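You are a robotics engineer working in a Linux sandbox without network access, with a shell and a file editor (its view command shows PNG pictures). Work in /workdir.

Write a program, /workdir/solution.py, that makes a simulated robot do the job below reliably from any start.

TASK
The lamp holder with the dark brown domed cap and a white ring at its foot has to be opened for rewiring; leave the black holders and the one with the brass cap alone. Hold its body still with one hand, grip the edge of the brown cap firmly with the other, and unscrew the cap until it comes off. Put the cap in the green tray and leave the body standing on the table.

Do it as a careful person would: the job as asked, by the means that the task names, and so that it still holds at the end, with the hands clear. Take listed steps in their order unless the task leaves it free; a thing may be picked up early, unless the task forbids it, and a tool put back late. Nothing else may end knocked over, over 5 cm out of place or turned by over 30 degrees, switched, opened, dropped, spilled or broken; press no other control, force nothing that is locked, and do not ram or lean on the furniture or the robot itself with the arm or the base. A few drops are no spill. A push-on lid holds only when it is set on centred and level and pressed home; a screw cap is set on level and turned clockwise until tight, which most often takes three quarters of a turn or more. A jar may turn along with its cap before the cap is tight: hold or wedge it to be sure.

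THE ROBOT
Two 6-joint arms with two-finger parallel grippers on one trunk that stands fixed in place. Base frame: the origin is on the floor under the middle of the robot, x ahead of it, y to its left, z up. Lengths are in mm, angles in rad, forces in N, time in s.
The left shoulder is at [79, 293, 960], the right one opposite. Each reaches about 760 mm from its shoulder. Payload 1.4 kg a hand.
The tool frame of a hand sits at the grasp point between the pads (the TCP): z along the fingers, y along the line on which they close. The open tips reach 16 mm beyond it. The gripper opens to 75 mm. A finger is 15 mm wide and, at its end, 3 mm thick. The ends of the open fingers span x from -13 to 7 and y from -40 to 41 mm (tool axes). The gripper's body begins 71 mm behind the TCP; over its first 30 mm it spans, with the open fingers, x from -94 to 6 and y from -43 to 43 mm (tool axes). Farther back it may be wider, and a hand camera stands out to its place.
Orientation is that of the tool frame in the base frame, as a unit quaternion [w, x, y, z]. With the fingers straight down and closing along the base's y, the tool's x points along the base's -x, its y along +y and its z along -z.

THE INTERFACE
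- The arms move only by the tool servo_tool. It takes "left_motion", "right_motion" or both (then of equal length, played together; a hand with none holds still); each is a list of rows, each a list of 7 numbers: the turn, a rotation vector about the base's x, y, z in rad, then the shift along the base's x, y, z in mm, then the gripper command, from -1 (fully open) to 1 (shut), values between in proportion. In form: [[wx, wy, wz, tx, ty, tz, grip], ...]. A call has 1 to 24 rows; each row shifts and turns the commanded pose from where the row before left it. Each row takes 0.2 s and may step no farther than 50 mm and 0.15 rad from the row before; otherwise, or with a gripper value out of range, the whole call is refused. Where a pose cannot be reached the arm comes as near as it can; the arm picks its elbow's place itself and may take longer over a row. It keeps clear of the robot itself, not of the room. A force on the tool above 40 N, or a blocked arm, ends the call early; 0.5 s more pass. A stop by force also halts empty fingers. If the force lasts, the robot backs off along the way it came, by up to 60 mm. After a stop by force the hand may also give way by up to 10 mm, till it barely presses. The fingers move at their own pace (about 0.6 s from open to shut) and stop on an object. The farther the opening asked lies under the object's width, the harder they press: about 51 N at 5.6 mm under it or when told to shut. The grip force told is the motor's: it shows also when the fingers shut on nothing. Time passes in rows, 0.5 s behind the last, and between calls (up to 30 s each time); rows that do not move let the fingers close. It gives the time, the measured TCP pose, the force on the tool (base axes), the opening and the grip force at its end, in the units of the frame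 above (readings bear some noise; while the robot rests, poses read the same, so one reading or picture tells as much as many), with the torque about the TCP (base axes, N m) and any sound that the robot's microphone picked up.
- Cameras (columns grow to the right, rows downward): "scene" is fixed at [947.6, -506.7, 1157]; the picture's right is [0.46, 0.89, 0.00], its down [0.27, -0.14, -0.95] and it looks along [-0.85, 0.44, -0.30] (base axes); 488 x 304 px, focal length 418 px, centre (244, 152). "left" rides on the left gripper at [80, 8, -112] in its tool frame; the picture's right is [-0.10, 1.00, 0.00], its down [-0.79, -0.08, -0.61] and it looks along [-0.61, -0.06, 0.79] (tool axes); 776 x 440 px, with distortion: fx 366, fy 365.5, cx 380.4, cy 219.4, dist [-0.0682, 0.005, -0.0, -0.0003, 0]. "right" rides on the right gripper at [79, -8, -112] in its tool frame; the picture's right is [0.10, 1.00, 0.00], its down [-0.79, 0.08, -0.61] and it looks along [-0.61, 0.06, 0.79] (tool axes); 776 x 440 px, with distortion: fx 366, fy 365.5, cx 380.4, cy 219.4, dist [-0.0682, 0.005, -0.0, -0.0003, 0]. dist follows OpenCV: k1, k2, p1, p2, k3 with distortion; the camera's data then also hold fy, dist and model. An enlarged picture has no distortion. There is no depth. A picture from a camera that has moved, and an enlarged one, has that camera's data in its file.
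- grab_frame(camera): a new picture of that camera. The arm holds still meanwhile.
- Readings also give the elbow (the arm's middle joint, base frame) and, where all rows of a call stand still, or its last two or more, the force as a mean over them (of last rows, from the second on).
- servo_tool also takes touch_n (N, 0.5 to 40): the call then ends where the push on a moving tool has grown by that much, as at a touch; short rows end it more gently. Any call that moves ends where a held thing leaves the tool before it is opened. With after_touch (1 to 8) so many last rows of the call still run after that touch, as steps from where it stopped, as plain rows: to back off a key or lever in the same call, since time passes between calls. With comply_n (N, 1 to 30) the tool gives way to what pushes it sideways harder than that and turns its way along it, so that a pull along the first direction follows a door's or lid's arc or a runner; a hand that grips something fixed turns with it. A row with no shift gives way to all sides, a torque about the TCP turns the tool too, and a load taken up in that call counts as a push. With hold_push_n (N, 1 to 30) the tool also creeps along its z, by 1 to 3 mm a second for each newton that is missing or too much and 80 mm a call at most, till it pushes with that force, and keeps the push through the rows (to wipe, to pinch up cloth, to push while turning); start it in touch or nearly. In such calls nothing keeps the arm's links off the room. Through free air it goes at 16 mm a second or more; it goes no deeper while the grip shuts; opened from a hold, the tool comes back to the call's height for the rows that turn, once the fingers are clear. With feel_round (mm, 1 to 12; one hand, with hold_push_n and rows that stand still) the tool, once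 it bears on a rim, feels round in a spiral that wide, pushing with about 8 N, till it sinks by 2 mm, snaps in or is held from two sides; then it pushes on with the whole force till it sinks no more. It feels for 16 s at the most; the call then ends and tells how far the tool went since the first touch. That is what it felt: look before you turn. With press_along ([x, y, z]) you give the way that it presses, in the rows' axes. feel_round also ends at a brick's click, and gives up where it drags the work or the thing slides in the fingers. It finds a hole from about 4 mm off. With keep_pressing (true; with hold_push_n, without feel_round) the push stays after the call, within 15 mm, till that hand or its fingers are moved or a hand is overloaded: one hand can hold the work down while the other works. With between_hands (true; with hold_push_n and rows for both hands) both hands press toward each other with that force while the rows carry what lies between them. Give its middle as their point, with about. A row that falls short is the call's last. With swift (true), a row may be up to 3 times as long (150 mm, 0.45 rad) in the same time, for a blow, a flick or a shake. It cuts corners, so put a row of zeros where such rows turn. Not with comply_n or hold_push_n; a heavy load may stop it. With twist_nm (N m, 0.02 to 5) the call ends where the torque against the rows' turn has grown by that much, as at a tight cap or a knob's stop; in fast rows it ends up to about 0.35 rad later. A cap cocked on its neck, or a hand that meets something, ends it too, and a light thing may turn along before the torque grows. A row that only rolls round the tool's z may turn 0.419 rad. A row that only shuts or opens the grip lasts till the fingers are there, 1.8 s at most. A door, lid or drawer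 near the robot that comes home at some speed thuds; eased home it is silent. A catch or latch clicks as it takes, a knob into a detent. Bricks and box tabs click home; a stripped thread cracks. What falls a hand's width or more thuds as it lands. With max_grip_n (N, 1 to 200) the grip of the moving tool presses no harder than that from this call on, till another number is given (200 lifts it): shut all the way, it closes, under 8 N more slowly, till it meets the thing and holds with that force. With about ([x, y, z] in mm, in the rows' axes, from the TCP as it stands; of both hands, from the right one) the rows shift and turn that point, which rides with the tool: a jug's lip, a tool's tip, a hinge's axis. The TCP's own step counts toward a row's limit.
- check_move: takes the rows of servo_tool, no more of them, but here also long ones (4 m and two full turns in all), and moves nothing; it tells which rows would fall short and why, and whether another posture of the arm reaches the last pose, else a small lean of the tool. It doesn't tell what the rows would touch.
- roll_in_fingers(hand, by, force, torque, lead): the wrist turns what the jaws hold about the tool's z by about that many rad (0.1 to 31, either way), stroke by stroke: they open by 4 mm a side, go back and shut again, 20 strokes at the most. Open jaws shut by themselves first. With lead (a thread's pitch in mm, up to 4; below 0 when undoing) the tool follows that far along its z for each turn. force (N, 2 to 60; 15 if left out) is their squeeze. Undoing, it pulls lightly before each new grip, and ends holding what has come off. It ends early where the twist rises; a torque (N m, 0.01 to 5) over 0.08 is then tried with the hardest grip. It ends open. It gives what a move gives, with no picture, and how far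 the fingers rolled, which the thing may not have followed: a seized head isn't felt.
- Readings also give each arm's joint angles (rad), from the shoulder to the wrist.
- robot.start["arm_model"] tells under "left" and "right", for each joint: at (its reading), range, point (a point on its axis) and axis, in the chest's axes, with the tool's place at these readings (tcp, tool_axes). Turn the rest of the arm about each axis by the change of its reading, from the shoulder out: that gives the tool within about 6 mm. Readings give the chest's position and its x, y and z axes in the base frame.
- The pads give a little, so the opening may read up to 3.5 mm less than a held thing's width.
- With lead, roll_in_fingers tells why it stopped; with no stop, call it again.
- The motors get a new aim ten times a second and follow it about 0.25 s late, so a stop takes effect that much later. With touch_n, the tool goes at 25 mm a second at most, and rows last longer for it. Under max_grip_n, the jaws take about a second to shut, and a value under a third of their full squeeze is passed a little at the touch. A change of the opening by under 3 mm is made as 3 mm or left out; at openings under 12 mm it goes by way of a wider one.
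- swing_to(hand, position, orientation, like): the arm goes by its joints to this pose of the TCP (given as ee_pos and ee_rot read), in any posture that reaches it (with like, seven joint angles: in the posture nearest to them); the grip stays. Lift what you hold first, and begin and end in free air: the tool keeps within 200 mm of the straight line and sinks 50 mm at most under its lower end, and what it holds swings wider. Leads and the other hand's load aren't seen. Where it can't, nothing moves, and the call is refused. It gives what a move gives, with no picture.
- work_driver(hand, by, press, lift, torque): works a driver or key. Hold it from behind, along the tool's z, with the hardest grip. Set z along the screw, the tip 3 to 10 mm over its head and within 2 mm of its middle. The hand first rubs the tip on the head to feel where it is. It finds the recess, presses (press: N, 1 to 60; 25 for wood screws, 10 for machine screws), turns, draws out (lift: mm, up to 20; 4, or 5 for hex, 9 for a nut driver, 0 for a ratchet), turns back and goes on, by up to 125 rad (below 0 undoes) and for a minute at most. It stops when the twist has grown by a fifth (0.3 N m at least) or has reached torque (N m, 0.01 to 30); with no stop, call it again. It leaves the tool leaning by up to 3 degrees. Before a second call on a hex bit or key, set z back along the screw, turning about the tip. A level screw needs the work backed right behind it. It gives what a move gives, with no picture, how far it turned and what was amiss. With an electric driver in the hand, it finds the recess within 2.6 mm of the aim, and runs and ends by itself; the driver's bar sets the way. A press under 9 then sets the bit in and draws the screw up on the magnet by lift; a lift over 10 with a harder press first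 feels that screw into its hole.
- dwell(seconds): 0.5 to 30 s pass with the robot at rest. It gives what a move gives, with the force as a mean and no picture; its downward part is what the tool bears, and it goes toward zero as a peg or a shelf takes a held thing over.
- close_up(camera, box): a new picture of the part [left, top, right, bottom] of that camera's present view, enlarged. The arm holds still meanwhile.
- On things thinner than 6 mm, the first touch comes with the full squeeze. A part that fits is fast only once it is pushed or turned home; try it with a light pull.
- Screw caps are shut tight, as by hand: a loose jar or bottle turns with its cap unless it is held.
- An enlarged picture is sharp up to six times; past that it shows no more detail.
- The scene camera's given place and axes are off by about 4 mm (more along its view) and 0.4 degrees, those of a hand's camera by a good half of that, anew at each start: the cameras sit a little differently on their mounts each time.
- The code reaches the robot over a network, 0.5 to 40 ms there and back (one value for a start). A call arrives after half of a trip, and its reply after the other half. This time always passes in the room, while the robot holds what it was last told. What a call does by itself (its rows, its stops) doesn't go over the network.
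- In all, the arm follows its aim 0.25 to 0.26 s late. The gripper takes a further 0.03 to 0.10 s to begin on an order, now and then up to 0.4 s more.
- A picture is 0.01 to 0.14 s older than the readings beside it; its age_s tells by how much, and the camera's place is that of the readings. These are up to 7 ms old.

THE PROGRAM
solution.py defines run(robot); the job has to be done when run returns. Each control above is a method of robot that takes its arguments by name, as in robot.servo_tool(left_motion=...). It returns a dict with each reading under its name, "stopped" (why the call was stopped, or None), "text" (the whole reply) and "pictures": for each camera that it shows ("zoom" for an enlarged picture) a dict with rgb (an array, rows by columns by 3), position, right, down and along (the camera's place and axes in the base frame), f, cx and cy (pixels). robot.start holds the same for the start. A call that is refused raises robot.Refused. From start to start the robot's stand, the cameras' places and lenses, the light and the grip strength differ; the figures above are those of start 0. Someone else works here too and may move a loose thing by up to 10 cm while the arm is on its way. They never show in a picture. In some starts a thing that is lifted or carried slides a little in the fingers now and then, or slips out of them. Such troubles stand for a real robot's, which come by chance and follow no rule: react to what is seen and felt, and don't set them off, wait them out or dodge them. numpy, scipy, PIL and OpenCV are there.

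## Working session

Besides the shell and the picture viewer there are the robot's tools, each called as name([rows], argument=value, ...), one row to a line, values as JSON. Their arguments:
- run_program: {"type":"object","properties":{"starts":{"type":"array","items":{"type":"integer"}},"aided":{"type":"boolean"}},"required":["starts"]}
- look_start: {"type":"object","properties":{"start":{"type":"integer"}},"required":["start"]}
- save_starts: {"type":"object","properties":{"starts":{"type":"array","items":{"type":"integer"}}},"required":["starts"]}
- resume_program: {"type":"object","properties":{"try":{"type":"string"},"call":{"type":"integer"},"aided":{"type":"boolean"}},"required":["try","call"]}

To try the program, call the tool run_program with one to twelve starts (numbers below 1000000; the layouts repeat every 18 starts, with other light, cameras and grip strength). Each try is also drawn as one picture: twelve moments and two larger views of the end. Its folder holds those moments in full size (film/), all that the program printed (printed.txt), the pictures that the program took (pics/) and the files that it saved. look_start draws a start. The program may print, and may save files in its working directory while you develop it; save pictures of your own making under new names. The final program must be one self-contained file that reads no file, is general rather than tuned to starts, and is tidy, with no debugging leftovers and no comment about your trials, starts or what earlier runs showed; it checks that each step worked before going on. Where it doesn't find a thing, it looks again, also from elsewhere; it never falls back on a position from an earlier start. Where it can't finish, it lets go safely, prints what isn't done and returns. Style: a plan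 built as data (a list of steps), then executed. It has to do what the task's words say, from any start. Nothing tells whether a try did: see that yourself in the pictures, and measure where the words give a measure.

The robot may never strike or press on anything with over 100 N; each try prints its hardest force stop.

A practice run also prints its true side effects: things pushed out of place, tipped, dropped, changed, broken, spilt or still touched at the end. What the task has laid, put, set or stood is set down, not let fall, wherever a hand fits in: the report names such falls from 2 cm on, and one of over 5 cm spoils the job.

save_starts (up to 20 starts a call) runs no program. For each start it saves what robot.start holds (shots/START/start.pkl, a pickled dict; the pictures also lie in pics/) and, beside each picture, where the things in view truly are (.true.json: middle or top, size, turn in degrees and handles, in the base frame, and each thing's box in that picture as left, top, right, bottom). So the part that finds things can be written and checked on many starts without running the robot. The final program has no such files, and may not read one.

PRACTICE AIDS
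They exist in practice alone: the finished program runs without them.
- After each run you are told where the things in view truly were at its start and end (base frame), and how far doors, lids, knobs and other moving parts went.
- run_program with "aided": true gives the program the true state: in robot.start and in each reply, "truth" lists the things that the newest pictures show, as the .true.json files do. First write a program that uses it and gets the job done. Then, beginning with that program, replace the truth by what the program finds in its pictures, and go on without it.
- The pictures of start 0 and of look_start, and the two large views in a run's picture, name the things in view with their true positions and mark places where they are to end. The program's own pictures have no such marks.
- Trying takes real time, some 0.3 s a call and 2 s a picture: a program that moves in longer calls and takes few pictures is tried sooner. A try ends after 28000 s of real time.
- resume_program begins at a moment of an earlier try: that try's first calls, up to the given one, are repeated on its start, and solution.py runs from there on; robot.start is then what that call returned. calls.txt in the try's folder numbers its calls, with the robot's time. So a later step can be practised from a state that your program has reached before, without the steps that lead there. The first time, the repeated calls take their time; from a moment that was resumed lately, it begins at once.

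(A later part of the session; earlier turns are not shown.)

```bash
cd /workdir && cat src/d_job.py src/z_debug.py; cat ov.py show.py lib.py
```

```text
# Where the fingertips go to rest, and to look over the table.
PARKS = {"left": (260, 260, 975), "right": (260, -260, 975)}
LOOKOUTS = {"left": [(230, 170), (360, 170), (330, 40), (330, 340)],
            "right": [(230, -170), (360, -170), (360, -20), (300, -90), (360, -340), (450, -170)]}
# A table is about so high, give or take so much.
TABLE_LEVEL = (750, 80)
# Places and azimuths of the holding hand at which both arms have room in their joints.
BENCH = [(x, y, azimuth) for x in range(310, 401, 10) for y in range(-220, -129, 10) for azimuth in (-85, -70)]

# Grips as lean, height of the fingertips and their reach past the holder's axis.
CARRY_GRIP = (-35, 14, 5)
BODY_GRIP = (38, 11, 4)
CAP_GRIP = (-61, 36, 1)
# The cap hand's azimuth against the holding hand's at the ends of a stroke.
STROKE = (-18, 12)
TRAY_LEAN = -38
GENTLE, FIRM, FULL = 25, 35, 200


def footprint(spot, azimuth):
    """Points of the table above which the two hands are low while they work at a spot."""
    holding = [along * heading(azimuth) + side * min(55, 35 + along / 3) * heading(azimuth + 90)
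               for along in (-20, 15, 50, 85, 115) for side in (-1, 0, 1)]
    turning = [-radius * heading(azimuth + swing) for radius in (60, 110, 155, 195) for swing in (-22, -3, 16)]
    return spot + np.array(holding + turning)


class Job:
    """What is known of the work so far, and the steps that do it."""

    def __init__(self, robot):
        readings = dict(robot.start)
        self.left, self.right = Hand(robot, "left", readings), Hand(robot, "right", readings)
        self.lift = 0.0
        self.holder = self.home = self.tray = self.table = self.azimuth = self.across = None

    def park(self, hand):
        hand.move(posture(0, -10, PARKS[hand.name]))

    def lookouts(self, hand):
        """Takes a hand from one lookout to the next."""
        for x, y in LOOKOUTS[hand.name]:
            hand.move(posture(0, -10, (x, y, PARKS[hand.name][2])), free=False)
            yield hand.look()

    def clear_hands(self):
        """Sets down whatever the hands hold and takes them away from the work."""
        for hand in (self.left, self.right):
            if hand.tip[2] < PARKS[hand.name][2] - 100:
                with suppress(Trouble):
                    if hand.holding:
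                        hand.touch_down(60)
                hand.draw_back()
                hand.move(raised(hand.pose, 30))
            self.park(hand)

    def check_cameras(self):
        for hand in (self.left, self.right):
            self.park(hand)
            hand.set_opening(45)
        for hand in (self.left, self.right):
            for shift in (0, -40, 60, 120):
                hand.move(posture(0, -10, PARKS[hand.name] + shift * heading(45 * np.sign(hand.base[1]))))
                if hand.calibrate():
                    break
            else:
                raise Trouble(f"the {hand.name} fingertips do not show clearly")
            hand.set_opening(75)

    def find_holder(self):
        hand, views, holder = self.right, [], None
        hand.set_opening(75)
        feet = np.array([floor_grid((520, -100, self.tray[2, 3] + rise), 440, 5.0) for rise in (-40, -15, 10)])
        for view in self.lookouts(hand):
            views.append(view)
            holder = hand.seek(view, feet, self.lift) if holder is None else holder
            if holder is not None and len(views) > 1:
                self.holder, self.table = holder, TableMap(views, holder[:3, 3])
                return
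        raise Trouble("the brown holder is nowhere to be seen")

    def tray_pose(self, height):
        """The cap hand over the middle of the tray."""
        reach = self.tray[:3, 3] - self.left.base
        azimuth = np.clip(np.degrees(np.arctan2(reach[1], reach[0])), -80, -50)
        return posture(azimuth, TRAY_LEAN, self.tray[:3, 3] + height * UP)

    def find_tray(self):
        hand = self.left
        for view in self.lookouts(hand):
            with suppress(Trouble):
                self.tray = fit_tray(view, *TABLE_LEVEL)
                hand.move(backed(self.tray_pose(50), 70))
                self.tray = fit_tray(hand.look(), self.tray[2, 3], 25)
                self.park(hand)
                return
        raise Trouble("the green tray is nowhere to be seen")

    def carry_grip(self, foot):
        reach = foot - self.right.base
        return grasp(np.degrees(np.arctan2(reach[1], reach[0])), *CARRY_GRIP)

    def carry(self, goal):
        """Takes the holder up with the right hand and stands it at a goal; returns the frame that it had."""
        hand, grip = self.right, self.carry_grip(self.holder[:3, 3])
        hand.set_opening(55)
        start = hand.approach(self.holder, grip, -grip[:3, 2], ((110, 30), (60, 10), (14, 5)), self.lift)
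        hand.settle(start @ grip, 6)
        hand.take(GENTLE, "the holder")
        self.home = start if self.home is None else self.home
        path = np.linspace(start[:3, 3], goal[:3, 3], 30)
        height = 14 if self.table.clearance(path) > 30 else 40
        goal = frame(goal[:3, 3], start[:3, :3])
        in_hand = np.linalg.inv(hand.pose) @ start
        hand.move(raised(hand.pose, height), 6)
        hand.check_hold("the holder")
        hand.move(raised(goal @ self.carry_grip(goal[:3, 3]), height), 12)
        hand.check_hold("the holder")
        held, _ = hand.locate(hand.pose @ in_hand, 8, 8, self.lift)
        held = standing(held[:3, 3], held[:3, 2])
        in_hand = np.linalg.inv(hand.pose) @ held
        hand.move(raised(goal, 7) @ np.linalg.inv(in_hand), 5, free=False)
        if not hand.touch_down(25):
            raise Trouble("the holder meets no table")
        hand.set_opening(55)
        self.holder, _ = hand.locate(hand.pose @ in_hand, 10, 4, self.lift)
        hand.draw_back()

    def bring_holder(self):
        foot = self.holder[:3, 3]

        def merit(place_on_bench):
            spot = np.array([*place_on_bench[:2], foot[2]])
            room = self.table.clearance(footprint(spot, place_on_bench[2]))
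            return min(room, 36) - 0.04 * np.linalg.norm(spot - foot), room

        x, y, self.azimuth = best = max(BENCH, key=merit)
        DEBUG('note', f'bench {best} merit {merit(best)}')
        if merit(best)[1] < 10:
            raise Trouble("there is no free place for both hands")
        if np.hypot(x - foot[0], y - foot[1]) > 15:
            self.carry(frame((x, y, foot[2] if self.home is None else self.holder[2, 3])))

    def hold_body(self):
        left, right = self.left, self.right
        grip = grasp(self.azimuth, *BODY_GRIP)
        right.set_opening(55)
        holder = right.approach(self.holder, grip, UP, ((105, 30),), self.lift)
        left.move(posture(self.azimuth, -44, holder[:3, 3] - 115 * heading(self.azimuth) + 100 * UP))
        left.set_opening(55)
        feet = np.array([floor_grid(holder[:3, 3] + rise * UP, 70, 4.0) for rise in (-25, 0, 25, 50)])
        self.across = left.seek(left.look(), feet, self.lift)
        if self.across is None:
            raise Trouble("the left camera does not find the holder")
        holder = right.approach(holder, grip, UP, ((60, 10), (25, 5), (8, 3)), self.lift)
        right.settle(raised(holder @ grip, 8))
        right.touch_down(25)
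        holder, _ = right.locate(holder, 3, 3, self.lift)
        tip = place(np.linalg.inv(holder), right.tip)
        DEBUG('note', f'tip in holder {tip}')
        if not 4 < tip[2] < 16:
            raise Trouble("the holding fingers do not get down to the foot")
        right.take(FULL, "the body")
        self.holder, _ = right.locate(holder, 3, 3, self.lift)
        right.follow([raised(right.pose, -4)])

    def comes_off(self):
        """Pulls lightly at the cap and tells whether it parts from the body."""
        left, right = self.left, self.right
        start, gap = left.pose, left.tip[2] - right.tip[2]
        for pull, least in ((12, 5), (18, 9)):
            left.move(raised(start, pull), 4, free=False)
            DEBUG('note', f'pull {pull}: left {left.tip[2] - place(start, TIP)[2]:.1f} gain {left.tip[2] - right.tip[2] - gap:.1f} openings {left.opening} {right.opening}')
            if left.tip[2] - right.tip[2] - gap < least:
                left.move(start, 4, free=False)
                return False
        left.check_hold("the cap")
        right.check_hold("the body")
        self.lift = None
        left.move(frame(-22 * heading(self.azimuth)) @ raised(start, 17), 6)
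        return True

    def unscrew_cap(self):
        left, right = self.left, self.right
        middle = grasp(self.azimuth + np.mean(STROKE), *CAP_GRIP)
        holder = left.approach(self.across, middle, -middle[:3, 2], ((90, 25), (50, 10), (25, 5)), self.lift)
        self.across = holder
        first, last = (grasp(self.azimuth + swing, *CAP_GRIP) for swing in STROKE)
        at_last = left.approach(holder, last, -last[:3, 2], ((12, 6), (2, 3)), self.lift)
        left.set_opening(48)
        at_first = left.approach(holder, first, UP, ((4, 8),), self.lift)
        for stroke in range(60):
            left.move(at_first @ raised(first, self.lift), 10)
            at_first, self.lift = left.locate(at_first, 3, 2, self.lift, 0.7)
            if tip_gap(left.pose, at_first @ raised(first, self.lift)) > 2:
                left.settle(at_first @ raised(first, self.lift), 5)
            DEBUG('note', f'stroke {stroke} tip in holder {place(np.linalg.inv(at_first), left.tip)}')
            left.take(FULL if self.lift < 0.8 else FIRM, "the cap")
            left.move(at_last @ raised(last, self.lift), 8, free=False)
            right.check_hold("the body")
            if stroke > 5 and self.comes_off():
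                return
            left.set_opening(48)
            at_last, self.lift = left.locate(at_last, 3, 2, self.lift, 0.7)
        raise Trouble("the cap does not come off")

    def reach_tray(self):
        """Takes the cap over the middle of the tray, wherever that stands by now."""
        hand, target = self.left, self.tray_pose(50)
        for _ in range(8):
            hand.move(target, 15)
            hand.check_hold("the cap")
            try:
                self.tray = fit_tray(hand.look(), self.tray[2, 3], 6)
            except Trouble:
                target = frame(65 * unit(target[:3, 2] * (-1, -1, 0))) @ target
                continue
            target = self.tray_pose(50)
            if tip_gap(hand.pose, target) < 14:
                return
        raise Trouble("the green tray is not where it was seen")

    def lay_cap(self):
        hand = self.left
        hand.move(posture(self.azimuth, TRAY_LEAN, place(self.across, 53 * UP - 80 * heading(self.azimuth))), 8)
        hand.check_hold("the cap")
        self.reach_tray()
        hand.move(self.tray_pose(19), 6, free=False)
        hand.touch_down(25)
        DEBUG('note', f'cap down, tip in tray {hand.tip - self.tray[:3, 3]}')
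        hand.check_hold("the cap")
        hand.draw_back()
        hand.look()

    def release_body(self):
        self.right.set_opening(55)
        self.right.move(raised(self.right.pose, 100), 12)
        self.park(self.left)

    def return_body(self):
        if self.home is not None:
            self.carry(self.home)


Step = namedtuple("Step", "name action fallback")

PLAN = [
    Step("check the hand cameras", Job.check_cameras, "check the hand cameras"),
    Step("find the green tray", Job.find_tray, "find the green tray"),
    Step("find the brown holder", Job.find_holder, "find the brown holder"),
    Step("stand the holder where both hands fit", Job.bring_holder, "find the brown holder"),
    Step("hold the body", Job.hold_body, "find the brown holder"),
    Step("unscrew the cap", Job.unscrew_cap, "find the brown holder"),
    Step("lay the cap in the green tray", Job.lay_cap, "let go of the body"),
    Step("let go of the body", Job.release_body, "let go of the body"),
    Step("stand the body back in its place", Job.return_body, "take the hands away"),
    Step("take the hands away", Job.clear_hands, "take the hands away"),
]
SETBACKS = 4


def run(robot):
    job, names = Job(robot), [step.name for step in PLAN]
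    index = setbacks = 0
    while index < len(PLAN):
        step = PLAN[index]
        DEBUG('note', f'==== {step.name}')
        try:
            step.action(job)
            index += 1
        except (Trouble, robot.Refused) as trouble:
            print(f"Could not {step.name}: {trouble}")
            DEBUG('note', f'TROUBLE {trouble}')
            with suppress(Trouble, robot.Refused):
                job.clear_hands()
            setbacks += 1
            if setbacks > SETBACKS:
                print("Not done:", "; ".join(names[index:]))
                return
            index = names.index(step.fallback)
    print("Done.")

import pickle as _pickle
np.set_printoptions(precision=1, suppress=True, linewidth=200)
_LOG, _TXT = [], open('trace.txt', 'w')


def DEBUG(kind, *a):
    if kind == 'fit':
        if _LOG: _LOG[-1].setdefault('fits', []).append(a)
    elif kind == 'note':
        _TXT.write(f'[{len(_LOG) - 1}] {a[0]}\n')
        if _LOG: _LOG[-1].setdefault('notes', []).append(a[0])
    elif kind == 'data':
        if _LOG: _LOG[-1].setdefault('data', []).append(a)
    elif kind == 'move':
        h, t = a; r = h.readings
        _TXT.write(f"   #{_Spy.n} {h.name[0]} t{r['time']:.0f} tip {place(h.pose, TIP)} err {place(h.pose, TIP) - place(t, TIP)} {angle_gap(h.pose, t):.1f}deg F {r[h.name + '_ft_force']} M {r[h.name + '_moment']} op {h.opening}\n")
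    _TXT.flush()


class _Spy:
    n = 0

    def __init__(self, robot):
        self.robot, self.start, self.st = robot, robot.start, dict(robot.start)
        self.Refused = robot.Refused

    def __getattr__(self, name):
        def call(**k):
            r = getattr(self.robot, name)(**k); _Spy.n += 1
            self.st.update(r)
            for cam, pic in r.get('pictures', {}).items():
                pic = dict(pic)
                _LOG.append(dict(name=k.get('camera', '') + ('_zoom' if cam == 'zoom' else ''), pic=pic, call=_Spy.n, st={a: b for a, b in self.st.items() if a != 'pictures'}))
            ex = [l for l in r['text'].split('\n') if not l.startswith(('stops so far', 'time', 'left_', 'right_', 'chest')) and 'allow a turn' not in l]
            if ex and name not in ('close_up', 'grab_frame'): _TXT.write(f'   #{_Spy.n} !! {ex}\n')
            return r
        return call


_run = run


def run(robot):
    try:
        _run(_Spy(robot))
    finally:
        _TXT.flush()
        _pickle.dump(_LOG, open('log.pkl', 'wb'))
"""ov.py RUN [size] idx...: fits drawn on the pictures"""
import pickle,cv2,numpy as np,sys
from dbg import tile
def over(e,size,label,dots=True):
    rgb=e['pic']['rgb']; H,W=rgb.shape[:2]
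    if 'fits' in e:
        px,n,off,found=e['fits'][-1][:4]
        c=(px.min(0)+px.max(0))/2; r=max((px.max(0)-px.min(0)).max()*0.75,40)
    else: px=[];found=[]; c=np.array([W/2,H/2]); r=H*0.6
    s=size/2/r
    M=np.array([[s,0,size/2-s*c[0]+s/2-.5],[0,s,size/2-s*c[1]+s/2-.5]])
    im=cv2.warpAffine(rgb[:,:,::-1].copy(),M,(size,size),flags=cv2.INTER_CUBIC)
    im=(255*(im/255.)**0.65).astype(np.uint8)
    if dots:
      for p,f in zip(px,found):
        q=(p-c)*s+size/2; cv2.circle(im,(int(q[0]),int(q[1])),1,(0,255,0) if f else (0,0,255),-1)
    cv2.putText(im,label,(4,18),0,0.55,(0,255,255),2)
    return im
if __name__=='__main__':
    L=pickle.load(open(sys.argv[1]+'/log.pkl','rb')); size=int(sys.argv[2])
    idx=list(map(int,sys.argv[3:])) or range(len(L))
    tile([over(L[i],size,f"{i} {L[i]['name']}") for i in idx],min(len(idx),2000//size))
import pickle,cv2,numpy as np,sys
def sheet(ims,cols=3,w=660,out='pics/a.png',gam=0.75):
    T=[]
    for k,im in ims:
        h=int(w*440/776); s=min(w/im.shape[1],h/im.shape[0])
        t=np.zeros((h,w,3),np.uint8); r=cv2.resize(im[:,:,::-1],None,fx=s,fy=s,interpolation=cv2.INTER_AREA if s<1 else cv2.INTER_CUBIC)[:h,:w]
        t[:r.shape[0],:r.shape[1]]=255*(r/255.)**gam
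        cv2.putText(t,str(k),(4,18),0,0.6,(0,255,255),2); T.append(t)
    while len(T)%cols: T.append(T[0]*0)
    cv2.imwrite(out,np.vstack([np.hstack(T[i:i+cols]) for i in range(0,len(T),cols)]))
if __name__=='__main__':
    L=pickle.load(open(sys.argv[1]+'/log.pkl','rb'))
    idx=list(map(int,sys.argv[2:])) or range(len(L))
    sheet([(f"{i} {L[i]['name']}",L[i]['pic']['rgb']) for i in idx])
exec(open('/workdir/src/a_base.py').read()+open('/workdir/src/b_vis.py').read()+open('/workdir/src/b2_find.py').read()+open('/workdir/src/c_arm.py').read())
import pickle
np.set_printoptions(precision=2,suppress=True,linewidth=170)
LAST={}
def DEBUG(kind,*a): LAST[kind]=a
def tool(st,h):
    w,x,y,z=st[h+'_ee_rot']; return frame(st[h+'_ee_pos'],Rotation.from_quat((x,y,z,w)).as_matrix())
```

```bash
cd /workdir && grep -v "^   #" runs/013_start0/trace.txt | cut -c1-190 | head -70; python show.py runs/013_start0 19 20 32 16 17 18
```

```text
[-1] ==== check the hand cameras
[0] left lens [ 0.6  0.3 -1.7] 0.94
[1] right lens [-3.  -1.8  2.8] 0.94
[1] ==== find the green tray
[2] tray [381.6 122.  754.2] yaw 178 share 0.88 n 95
[3] tray [388.4 123.3 758.1] yaw 176 share 0.95 n 139
[3] ==== find the brown holder
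[4] candidate [ 511.6 -302.6  655.5] share 0.24 dark 0.75
[4] candidate [612.  309.9 635.8] share 0.33 dark 0.39
[4] candidate [527.2  22.5 630.5] share 0.22 dark 0.49
[5] candidate [471.4 -28.2 754.5] share 0.73 dark 0.65
[6] right sees foot [466.3 -31.2 762.2] moved [-5.1 -3.   7.7] axis [ 0.4 -0.7] lift 0.0 share 0.82
[6] ring 1.38 0.50 cap 1.18 0.49
[6] ==== stand the holder where both hands fit
[6] bench (380, -130, -85) merit (np.float64(30.752171311667418), np.float32(36.0))
[7] right sees foot [471.9 -32.6 763.1] moved [ 5.6 -1.4  0.9] axis [-0.6 -0.1] lift 0.0 share 0.79
[8] right sees foot [472.7 -35.9 763.5] moved [ 0.8 -3.3  0.4] axis [-1.1 -0.4] lift 0.0 share 0.83
[9] right sees foot [472.9 -37.2 763.4] moved [ 0.2 -1.3 -0.1] axis [-1.3 -0.6] lift 0.0 share 0.76
[10] right sees foot [ 379.8 -130.9  776.1] moved [-0.6  1.1  0. ] axis [-1.  -0.5] lift 0.0 share 0.75
[11] right sees foot [ 382.6 -125.1  762. ] moved [-0.1 -0.8 -0.3] axis [-1.3 -0.3] lift 0.0 share 0.79
[11] ==== hold the body
[12] right sees foot [ 383.2 -125.6  760.3] moved [ 0.6 -0.4 -1.8] axis [-1.5 -2.3] lift 0.0 share 0.73
[13] candidate [ 381.9 -151.4  769.1] share 0.66 dark 0.41
[14] left sees foot [ 382.4 -145.5  772.2] moved [0.5 6.  3. ] axis [-3.4  2.1] lift 0.0 share 0.70
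[14] ring 1.26 0.46 cap 1.20 0.38
[15] right sees foot [ 381.7 -129.   763. ] moved [-1.5 -3.4  2.7] axis [-2.1 -1.4] lift 0.0 share 0.90
[16] right sees foot [ 380.6 -129.5  762.5] moved [-1.1 -0.5 -0.5] axis [-2.1 -1.4] lift 0.0 share 0.81
[17] right sees foot [ 380.  -129.9  762.6] moved [-0.5 -0.4  0.1] axis [-2.  -1.4] lift 0.0 share 0.83
[18] right sees foot [ 379.1 -129.6  762.4] moved [-0.9  0.3 -0.2] axis [-2.1 -1.6] lift 0.0 share 0.86
[18] tip in holder [3.1 4.9 8.6]
[19] right sees foot [ 382.4 -129.2  761.9] moved [ 3.2  0.4 -0.5] axis [-1.9 -2. ] lift 0.0 share 0.92
[19] ==== unscrew the cap
[20] left sees foot [ 385.  -138.1  796.7] moved [ 2.6  7.3 24.5] axis [-4.   3.8] lift 0.0 share 0.31
[20] TROUBLE the holder is not where it was seen
[20] ==== find the brown holder
[21] candidate [ 387.7 -115.1  751.7] share 0.74 dark 0.76
[22] right sees foot [ 380.5 -116.1  759.9] moved [-7.2 -1.   8.2] axis [ 1. -1.] lift 0.0 share 0.82
[22] ring 1.47 0.44 cap 1.15 0.52
[23] ==== stand the holder where both hands fit
[23] bench (380, -130, -85) merit (np.float64(35.44507398583589), np.float32(36.0))
[23] ==== hold the body
[24] right sees foot [ 385.  -126.   758.2] moved [ 4.5 -9.8 -1.7] axis [ 2.6 -1.2] lift 0.0 share 0.67
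[25] candidate [ 385.6 -150.7  769. ] share 0.71 dark 0.43
[26] left sees foot [ 386.1 -145.4  771.8] moved [0.6 5.3 2.8] axis [-3.4  2.1] lift 0.0 share 0.70
[26] ring 1.21 0.46 cap 1.25 0.34
[27] right sees foot [ 382.3 -128.9  763.2] moved [-2.7 -3.   5. ] axis [ 3.4 -1.1] lift 0.0 share 0.69
[28] right sees foot [ 380.1 -128.7  761.5] moved [-2.2  0.3 -1.7] axis [ 4.  -2.3] lift 0.0 share 0.67
[29] right sees foot [ 379.8 -129.1  763.3] moved [-0.3 -0.4  1.8] axis [ 3.5 -3.3] lift 0.0 share 0.66
[30] right sees foot [ 379.3 -127.4  763.8] moved [-0.5  1.6  0.5] axis [ 3.3 -3.8] lift 0.0 share 0.64
[30] tip in holder [ 1.1  4.1 15.6]
[31] right sees foot [ 383.3 -123.8  765.6] moved [4.  3.6 1.8] axis [ 1.  -5.9] lift 0.0 share 0.67
[31] ==== unscrew the cap
[32] left sees foot [ 390.4 -157.2  795.7] moved [  4.3 -11.8  23.9] axis [-3.7  2.9] lift 0.0 share 0.26
[32] TROUBLE the holder is not where it was seen
[32] ==== find the brown holder
[33] candidate [ 388.1 -110.6  751.5] share 0.72 dark 0.77
[34] right sees foot [ 380.7 -111.7  760.1] moved [-7.4 -1.1  8.6] axis [ 1. -1.] lift 0.0 share 0.81
[34] ring 1.40 0.44 cap 1.17 0.49
[35] ==== stand the holder where both hands fit
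[35] bench (380, -130, -85) merit (np.float64(35.26576735826097), np.float32(36.0))
[36] right sees foot [ 386.7 -117.3  763.2] moved [ 6.  -5.6  3.1] axis [-0.5 -0.1] lift 0.0 share 0.76
[37] right sees foot [ 387.5 -120.7  762.8] moved [ 0.8 -3.4 -0.4] axis [-1.  -0.2] lift 0.0 share 0.85
[38] right sees foot [ 387.  -121.7  761.9] moved [-0.5 -1.  -1. ] axis [-1.3 -0.4] lift 0.0 share 0.84
[39] right sees foot [ 377.9 -129.3  773.3] moved [-0.7  1.3  0.4] axis [-0.3 -0. ] lift 0.0 share 0.73
[40] right sees foot [ 381.  -126.7  762.1] moved [-0.4 -0.7 -0. ] axis [-1.3 -0.3] lift 0.0 share 0.78
[40] ==== hold the body
[41] right sees foot [ 381.6 -127.7  760.2] moved [ 0.6 -1.1 -1.9] axis [-1.5 -2.2] lift 0.0 share 0.74
[42] candidate [ 380.5 -153.3  769.6] share 0.65 dark 0.40
[43] left sees foot [ 380.9 -147.2  772.3] moved [0.4 6.1 2.7] axis [-3.3  2.2] lift 0.0 share 0.70
[43] ring 1.22 0.47 cap 1.21 0.34
```

View /workdir/pics/a.png

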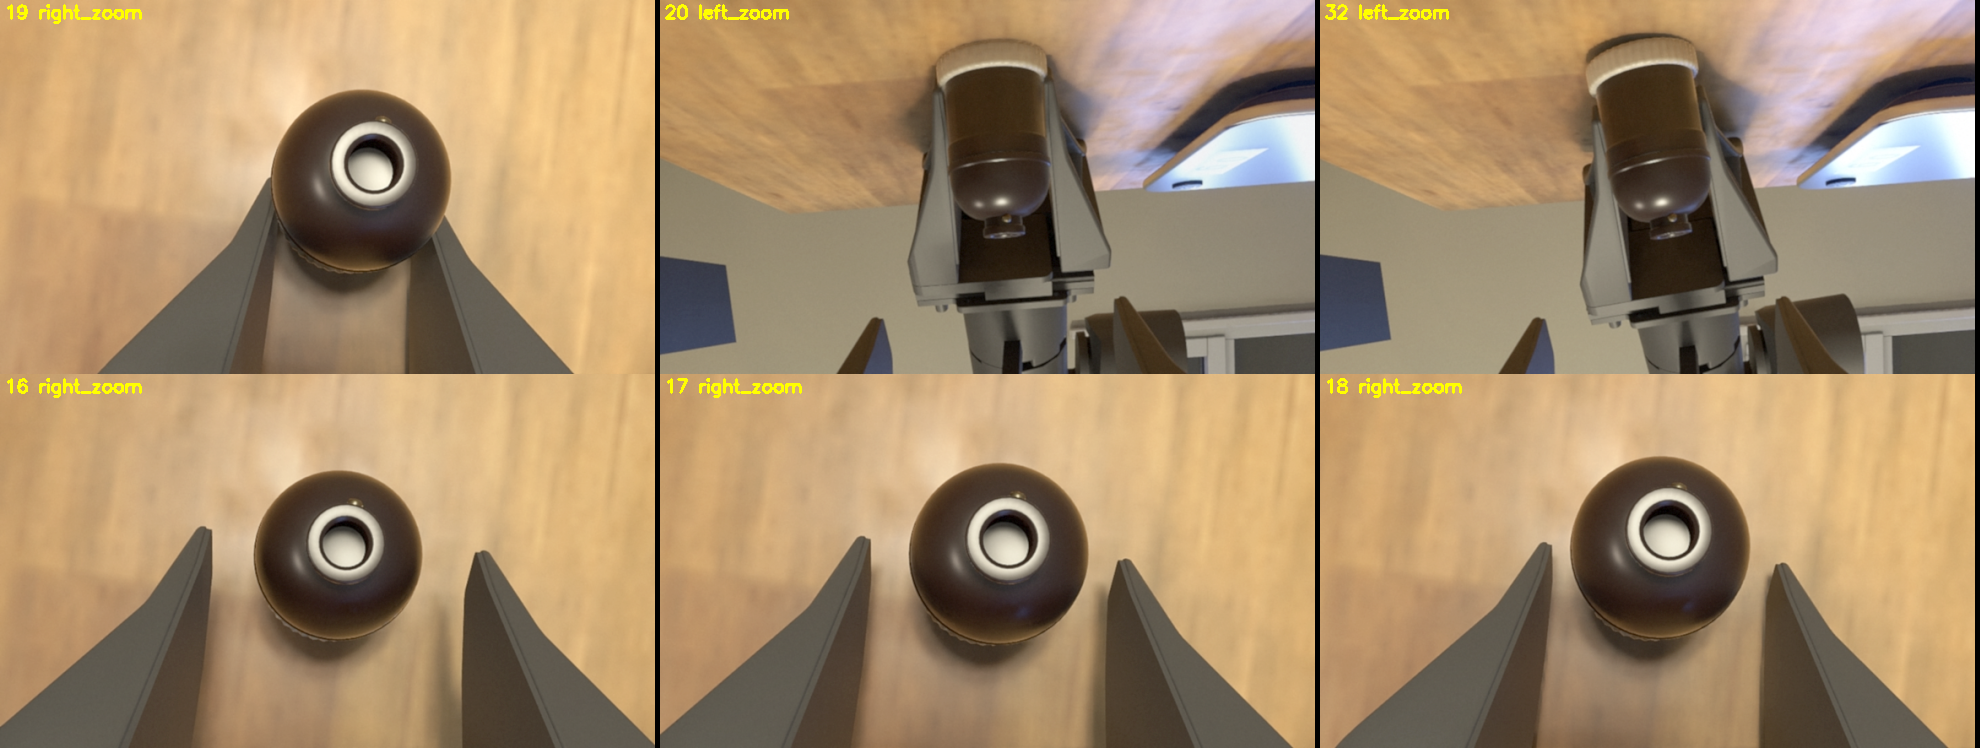

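```bash
cd /workdir && python ov.py runs/013_start0 480 20 32 28 30 && cp pics/a.png pics/b.png; cat dbg.py; python ov.py runs/013_start3 480 15 16 17 18; cat t16.py
```

```text
import pickle,cv2,numpy as np,json
import vis
from scipy.spatial.transform import Rotation as Rot
np.set_printoptions(precision=2,suppress=True,linewidth=170)
def pose(st,h):
    q=st[h+'_ee_rot']; return np.array(st[h+'_ee_pos']),Rot.from_quat([*q[1:],q[0]]).as_matrix()
def load(p):
    c=json.load(open(p+'.json')); c['rgb']=cv2.imread(p+'.png')[:,:,::-1].copy(); return c
def overlay(v,last,size=480,label=''):
    px,n,off,found=last[:4]
    c=(px.min(0)+px.max(0))/2; r=(px.max(0)-px.min(0)).max()*0.6; s=size/2/r
    M=np.array([[s,0,size/2-s*c[0]+s/2-.5],[0,s,size/2-s*c[1]+s/2-.5]])
    im=cv2.warpAffine(v.rgb[:,:,::-1].copy(),M,(size,size),flags=cv2.INTER_CUBIC)
    im=(255*(im/255.)**0.7).astype(np.uint8)
    for p,f in zip(px,found):
        q=(p-c)*s+size/2; cv2.circle(im,(int(q[0]),int(q[1])),1,(0,255,0) if f else (0,0,255),-1)
    cv2.putText(im,label,(4,18),0,0.55,(0,255,255),2)
    return im
def tile(T,cols=4,out='pics/a.png'):
    T=list(T)
    while len(T)%cols: T.append(T[0]*0)
    cv2.imwrite(out,np.vstack([np.hstack(T[i:i+cols]) for i in range(0,len(T),cols)]))
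from lib import *
import lib
from ov import over
from dbg import tile
L=pickle.load(open('runs/012_start1/log.pkl','rb'))
T=[]
for i in (93,97,98,99,100,101):
    e=L[i]
    if 'data' in e: pos,guess,lift,sp,ls,lf=e['data'][0]
    else:
        d=L[49]['data'][0]; st=e['st']; pos=np.array(e['pic']['position'])+tool(st,'right')[:3,:3]@[2,-1.7,-2.5]; guess=d[1]; sp,ls=5,3
    v=View(e['pic'],pos-e['pic']['position'])
    F,_,sh=fit_holder(v,guess,None,sp,ls,0)
    print(i,F[:3,3],np.degrees(F[:2,2]),round(sh,2))
    f=lib.LAST['fit']; P=place(np.linalg.inv(F),f[4]); r=np.hypot(P[:,0],P[:,1]).round(1); z=P[:,2].round(1)
    print('   ',[(float(a),float(b),int(m.sum()),round(float(np.median(f[5][m])),2)) for a,b in ((13.2,33.3),(13.2,35.5),(10,37),(17.1,33.1)) for m in [(abs(r-a)<.15)&(abs(z-b)<.15)] if m.any()])
    T.append(over(dict(pic=e['pic'],fits=[f]),500,str(i)))
tile(T,3)
```

View /workdir/pics/b.png

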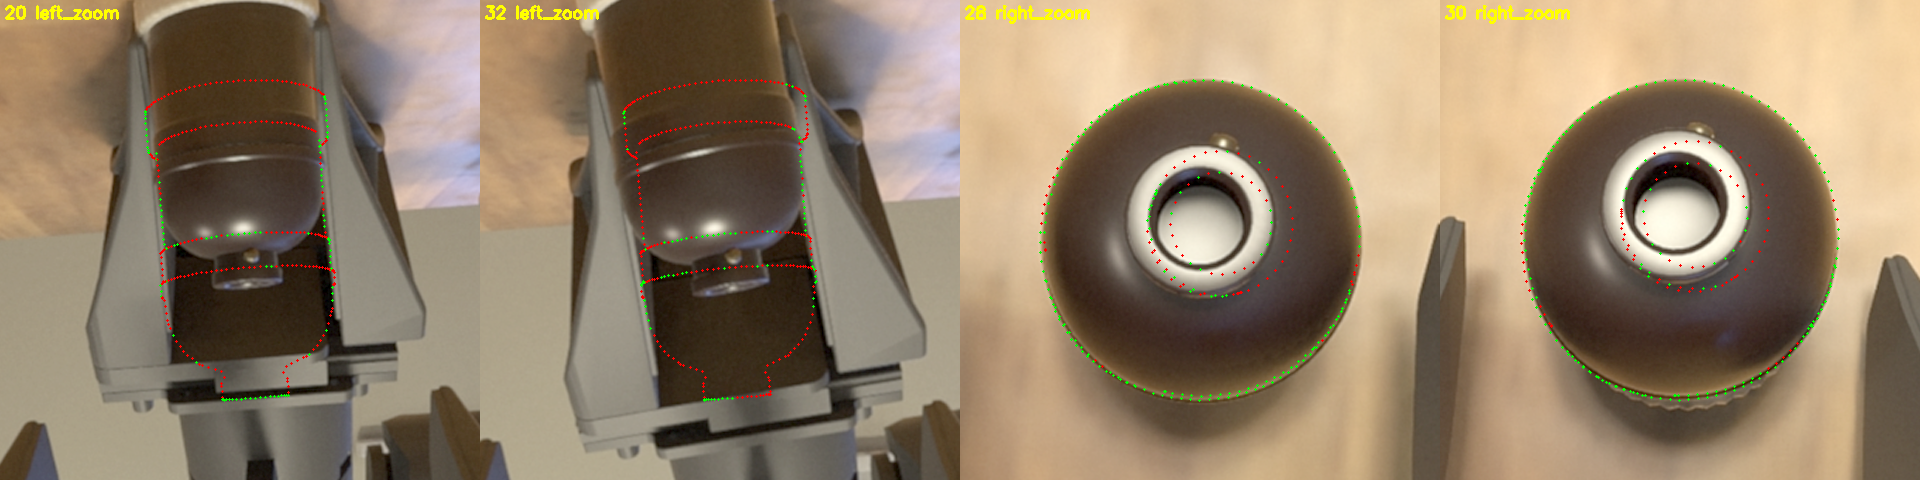

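View /workdir/pics/a.png

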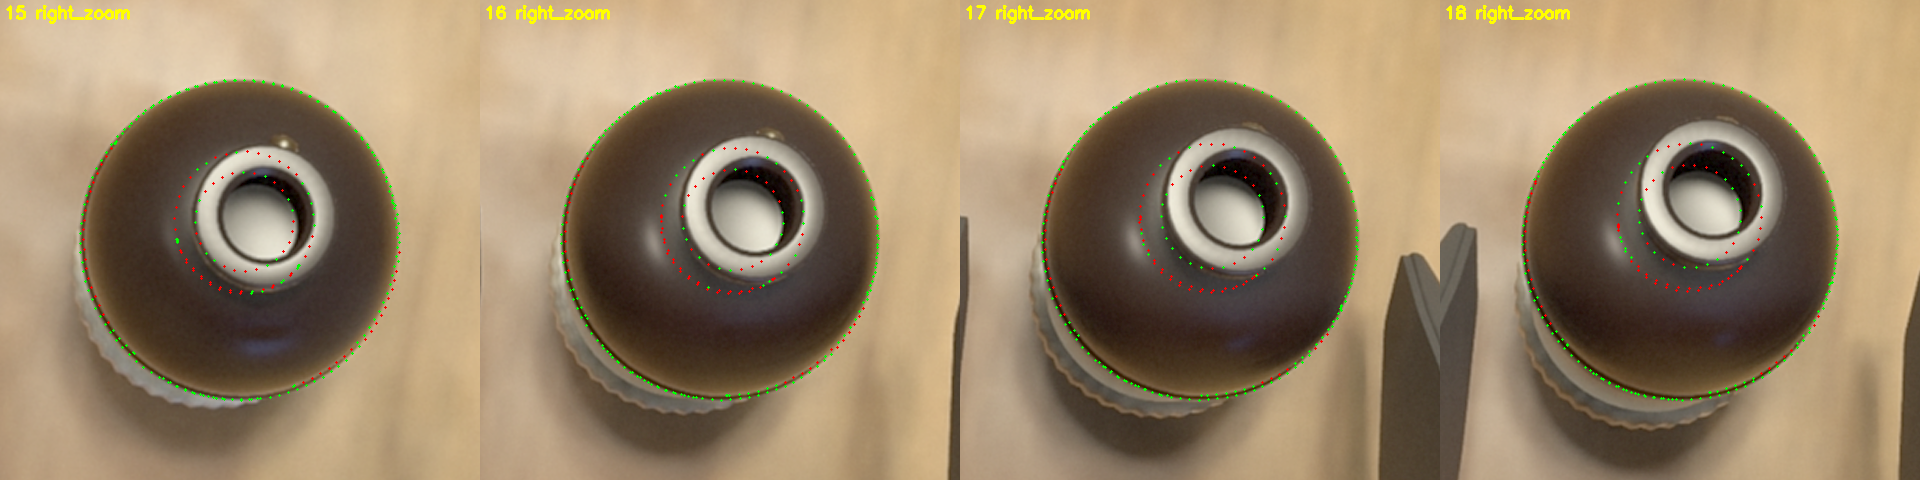

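```bash
cd /workdir && nproc && grep -n "!!" runs/013_start4/trace.txt | cut -c1-420 | tail -8; ls runs/013_start4; cat runs/013_start4/printed.txt | tail -5; cat t14.py; cat kin.py
```

```text
2
634:   #397 !! ['stops so far: 1, the hardest at 320 N']
636:   #398 !! ['stops so far: 1, the hardest at 320 N']
638:   #399 !! ['stops so far: 1, the hardest at 320 N']
640:   #400 !! ['stops so far: 1, the hardest at 320 N']
641:   #401 !! ['stops so far: 1, the hardest at 320 N']
642:   #402 !! ['stops so far: 1, the hardest at 320 N']
644:   #403 !! ['stops so far: 1, the hardest at 320 N']
646:   #404 !! ['stops so far: 1, the hardest at 320 N']
calls.txt
film
film.png
log.pkl
pics
printed.txt
solution.py
trace.txt
Could not hold the body: the holder is not where it was seen
Could not hold the body: the holding fingers do not get down to the foot
Could not hold the body: the holding fingers do not get down to the foot
Could not lay the cap in the green tray: the left hand was stopped: stopped in row 7 (left hand): the held thing left the tool; the commanded pose is now the measured one
Not done: lay the cap in the green tray; let go of the body; stand the body back in its place; take the hands away
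from lib import *
from kin import Arm
A={s:Arm(s) for s in ('left','right')}
def margin(side,pose):
    q,e,m=A[side].ik(pose[:3,3],pose[:3,:3])
    return (np.degrees(m.min()) if e<2e-3 else -99), m.argmin()
def backed(p,d): return p@frame((0,0,-d))
for az in (-85,-70,-55):
    print('az',az)
    for y in (-100,-130,-160,-190,-220,-250):
        o=[]
        for x in (280,310,340,370,400,430):
            W=frame((x,y,760))
            r=[margin('right',backed(W@grasp(az,38,11,4),d)) for d in (0,110)]
            a=np.degrees(np.arctan2(y+300,x-60))
            r+=[margin('right',backed(W@grasp(a,-35,14,5),d)) for d in (0,110)]
            l=[margin('left',raised(W@grasp(az+rel,-61,36,1),u)) for rel in (-21,14) for u in (0,15)]+[margin('left',raised(backed(W@grasp(az,-61,36,1),150),40))]
            o.append('R%3.0f(%d) L%3.0f(%d)'%(*min(r),*min(l)))
        print(y,' | '.join(o))
print('tray')
for T in ((370,140),(320,90),(420,90),(220,90),(520,90),(320,-10),(370,240)):
    print(T,[('%3.0f(%d)'%margin('left',posture(az,-36,(*T,770)))) for az in (-85,-70,-55,-40,-25)])
print('survey',[margin('right',posture(0,0,t)) for t in ((260,-170,1000),(390,-170,1000),(390,-30,1000),(390,-330,1000),(470,-170,980),(260,-170,1020))])
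print('survey',[margin('left',posture(0,0,t)) for t in ((270,200,1000),(380,200,1000),(280,250,960))])
import pickle,numpy as np
from scipy.spatial.transform import Rotation as Rot
from scipy.optimize import least_squares
S=pickle.load(open('shots/0/start.pkl','rb'))
CH=np.array(S['chest position'])
IDX=[0,1,3,4,5,6]
def rod(a,t):
    K=np.array([[0,-a[2],a[1]],[a[2],0,-a[0]],[-a[1],a[0],0]])
    return np.eye(3)+np.sin(t)*K+(1-np.cos(t))*K@K
class Arm:
    def __init__(s,side,S=S):
        m=S['arm_model'][side]
        s.at=np.array(m['at'])[IDX]; s.rng=np.array(m['range'])[IDX]; s.pt=np.array(m['point'])[IDX]+S['chest position']; s.ax=np.array(m['axis'])[IDX]
        s.ax/=np.linalg.norm(s.ax,axis=1)[:,None]
        s.tcp=np.array(m['tcp'])+S['chest position']; s.R=np.array(m['tool_axes']).T
    def fk(s,q,full=False):
        R=np.eye(3);t=np.zeros(3);P=[];A=[]
        for i in range(6):
            P.append(R@s.pt[i]+t);A.append(R@s.ax[i])
            r=rod(s.ax[i],q[i]-s.at[i]); t=t+R@(s.pt[i]-r@s.pt[i]); R=R@r
        if full: return R@s.tcp+t,R@s.R,np.array(P),np.array(A)
        return R@s.tcp+t,R@s.R
    def ik(s,p,R,q0=None):
        q=s.at.copy() if q0 is None else q0.copy()
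        for it in range(100):
            t,r,P,A=s.fk(q,True)
            e=np.r_[(p-t)/200,Rot.from_matrix(R@r.T).as_rotvec()]
            if np.abs(e).max()<1e-4: break
            J=np.vstack([np.cross(A,t-P).T/200,A.T])
            d=np.linalg.solve(J.T@J+1e-3*np.eye(6),J.T@e)
            q+=d*min(1,0.3/np.abs(d).max())
        m=np.minimum(q-s.rng[:,0],s.rng[:,1]-q)
        return q,np.abs(e).max(),m
def lean(az,th):
    "back of the hand toward azimuth az (deg); th>0: camera up (B), th<0: camera down, back toward az+180"
    R0=np.diag([-1.,1,-1])
    return rod([0,0,1],np.radians(az))@rod([0,1,0],np.radians(th))@R0
if __name__=='__main__':
    print(lean(0,40))
    for H in ([420,-90],[470,-40],[520,-90]):
      for side in ('left','right'):
        a=Arm(side)
        for th,z in ((42,785),(55,805),(-55,805)):
            out=[]
            for az in range(-180,180,15):
                q,e,m=a.ik(np.r_[H,z],lean(az,th))
                if e<1e-3 and m.min()>0: out.append(f'{az}:{np.degrees(m.min()):.0f}(j{m.argmin()})')
            print(H,side,th,' '.join(out))
```

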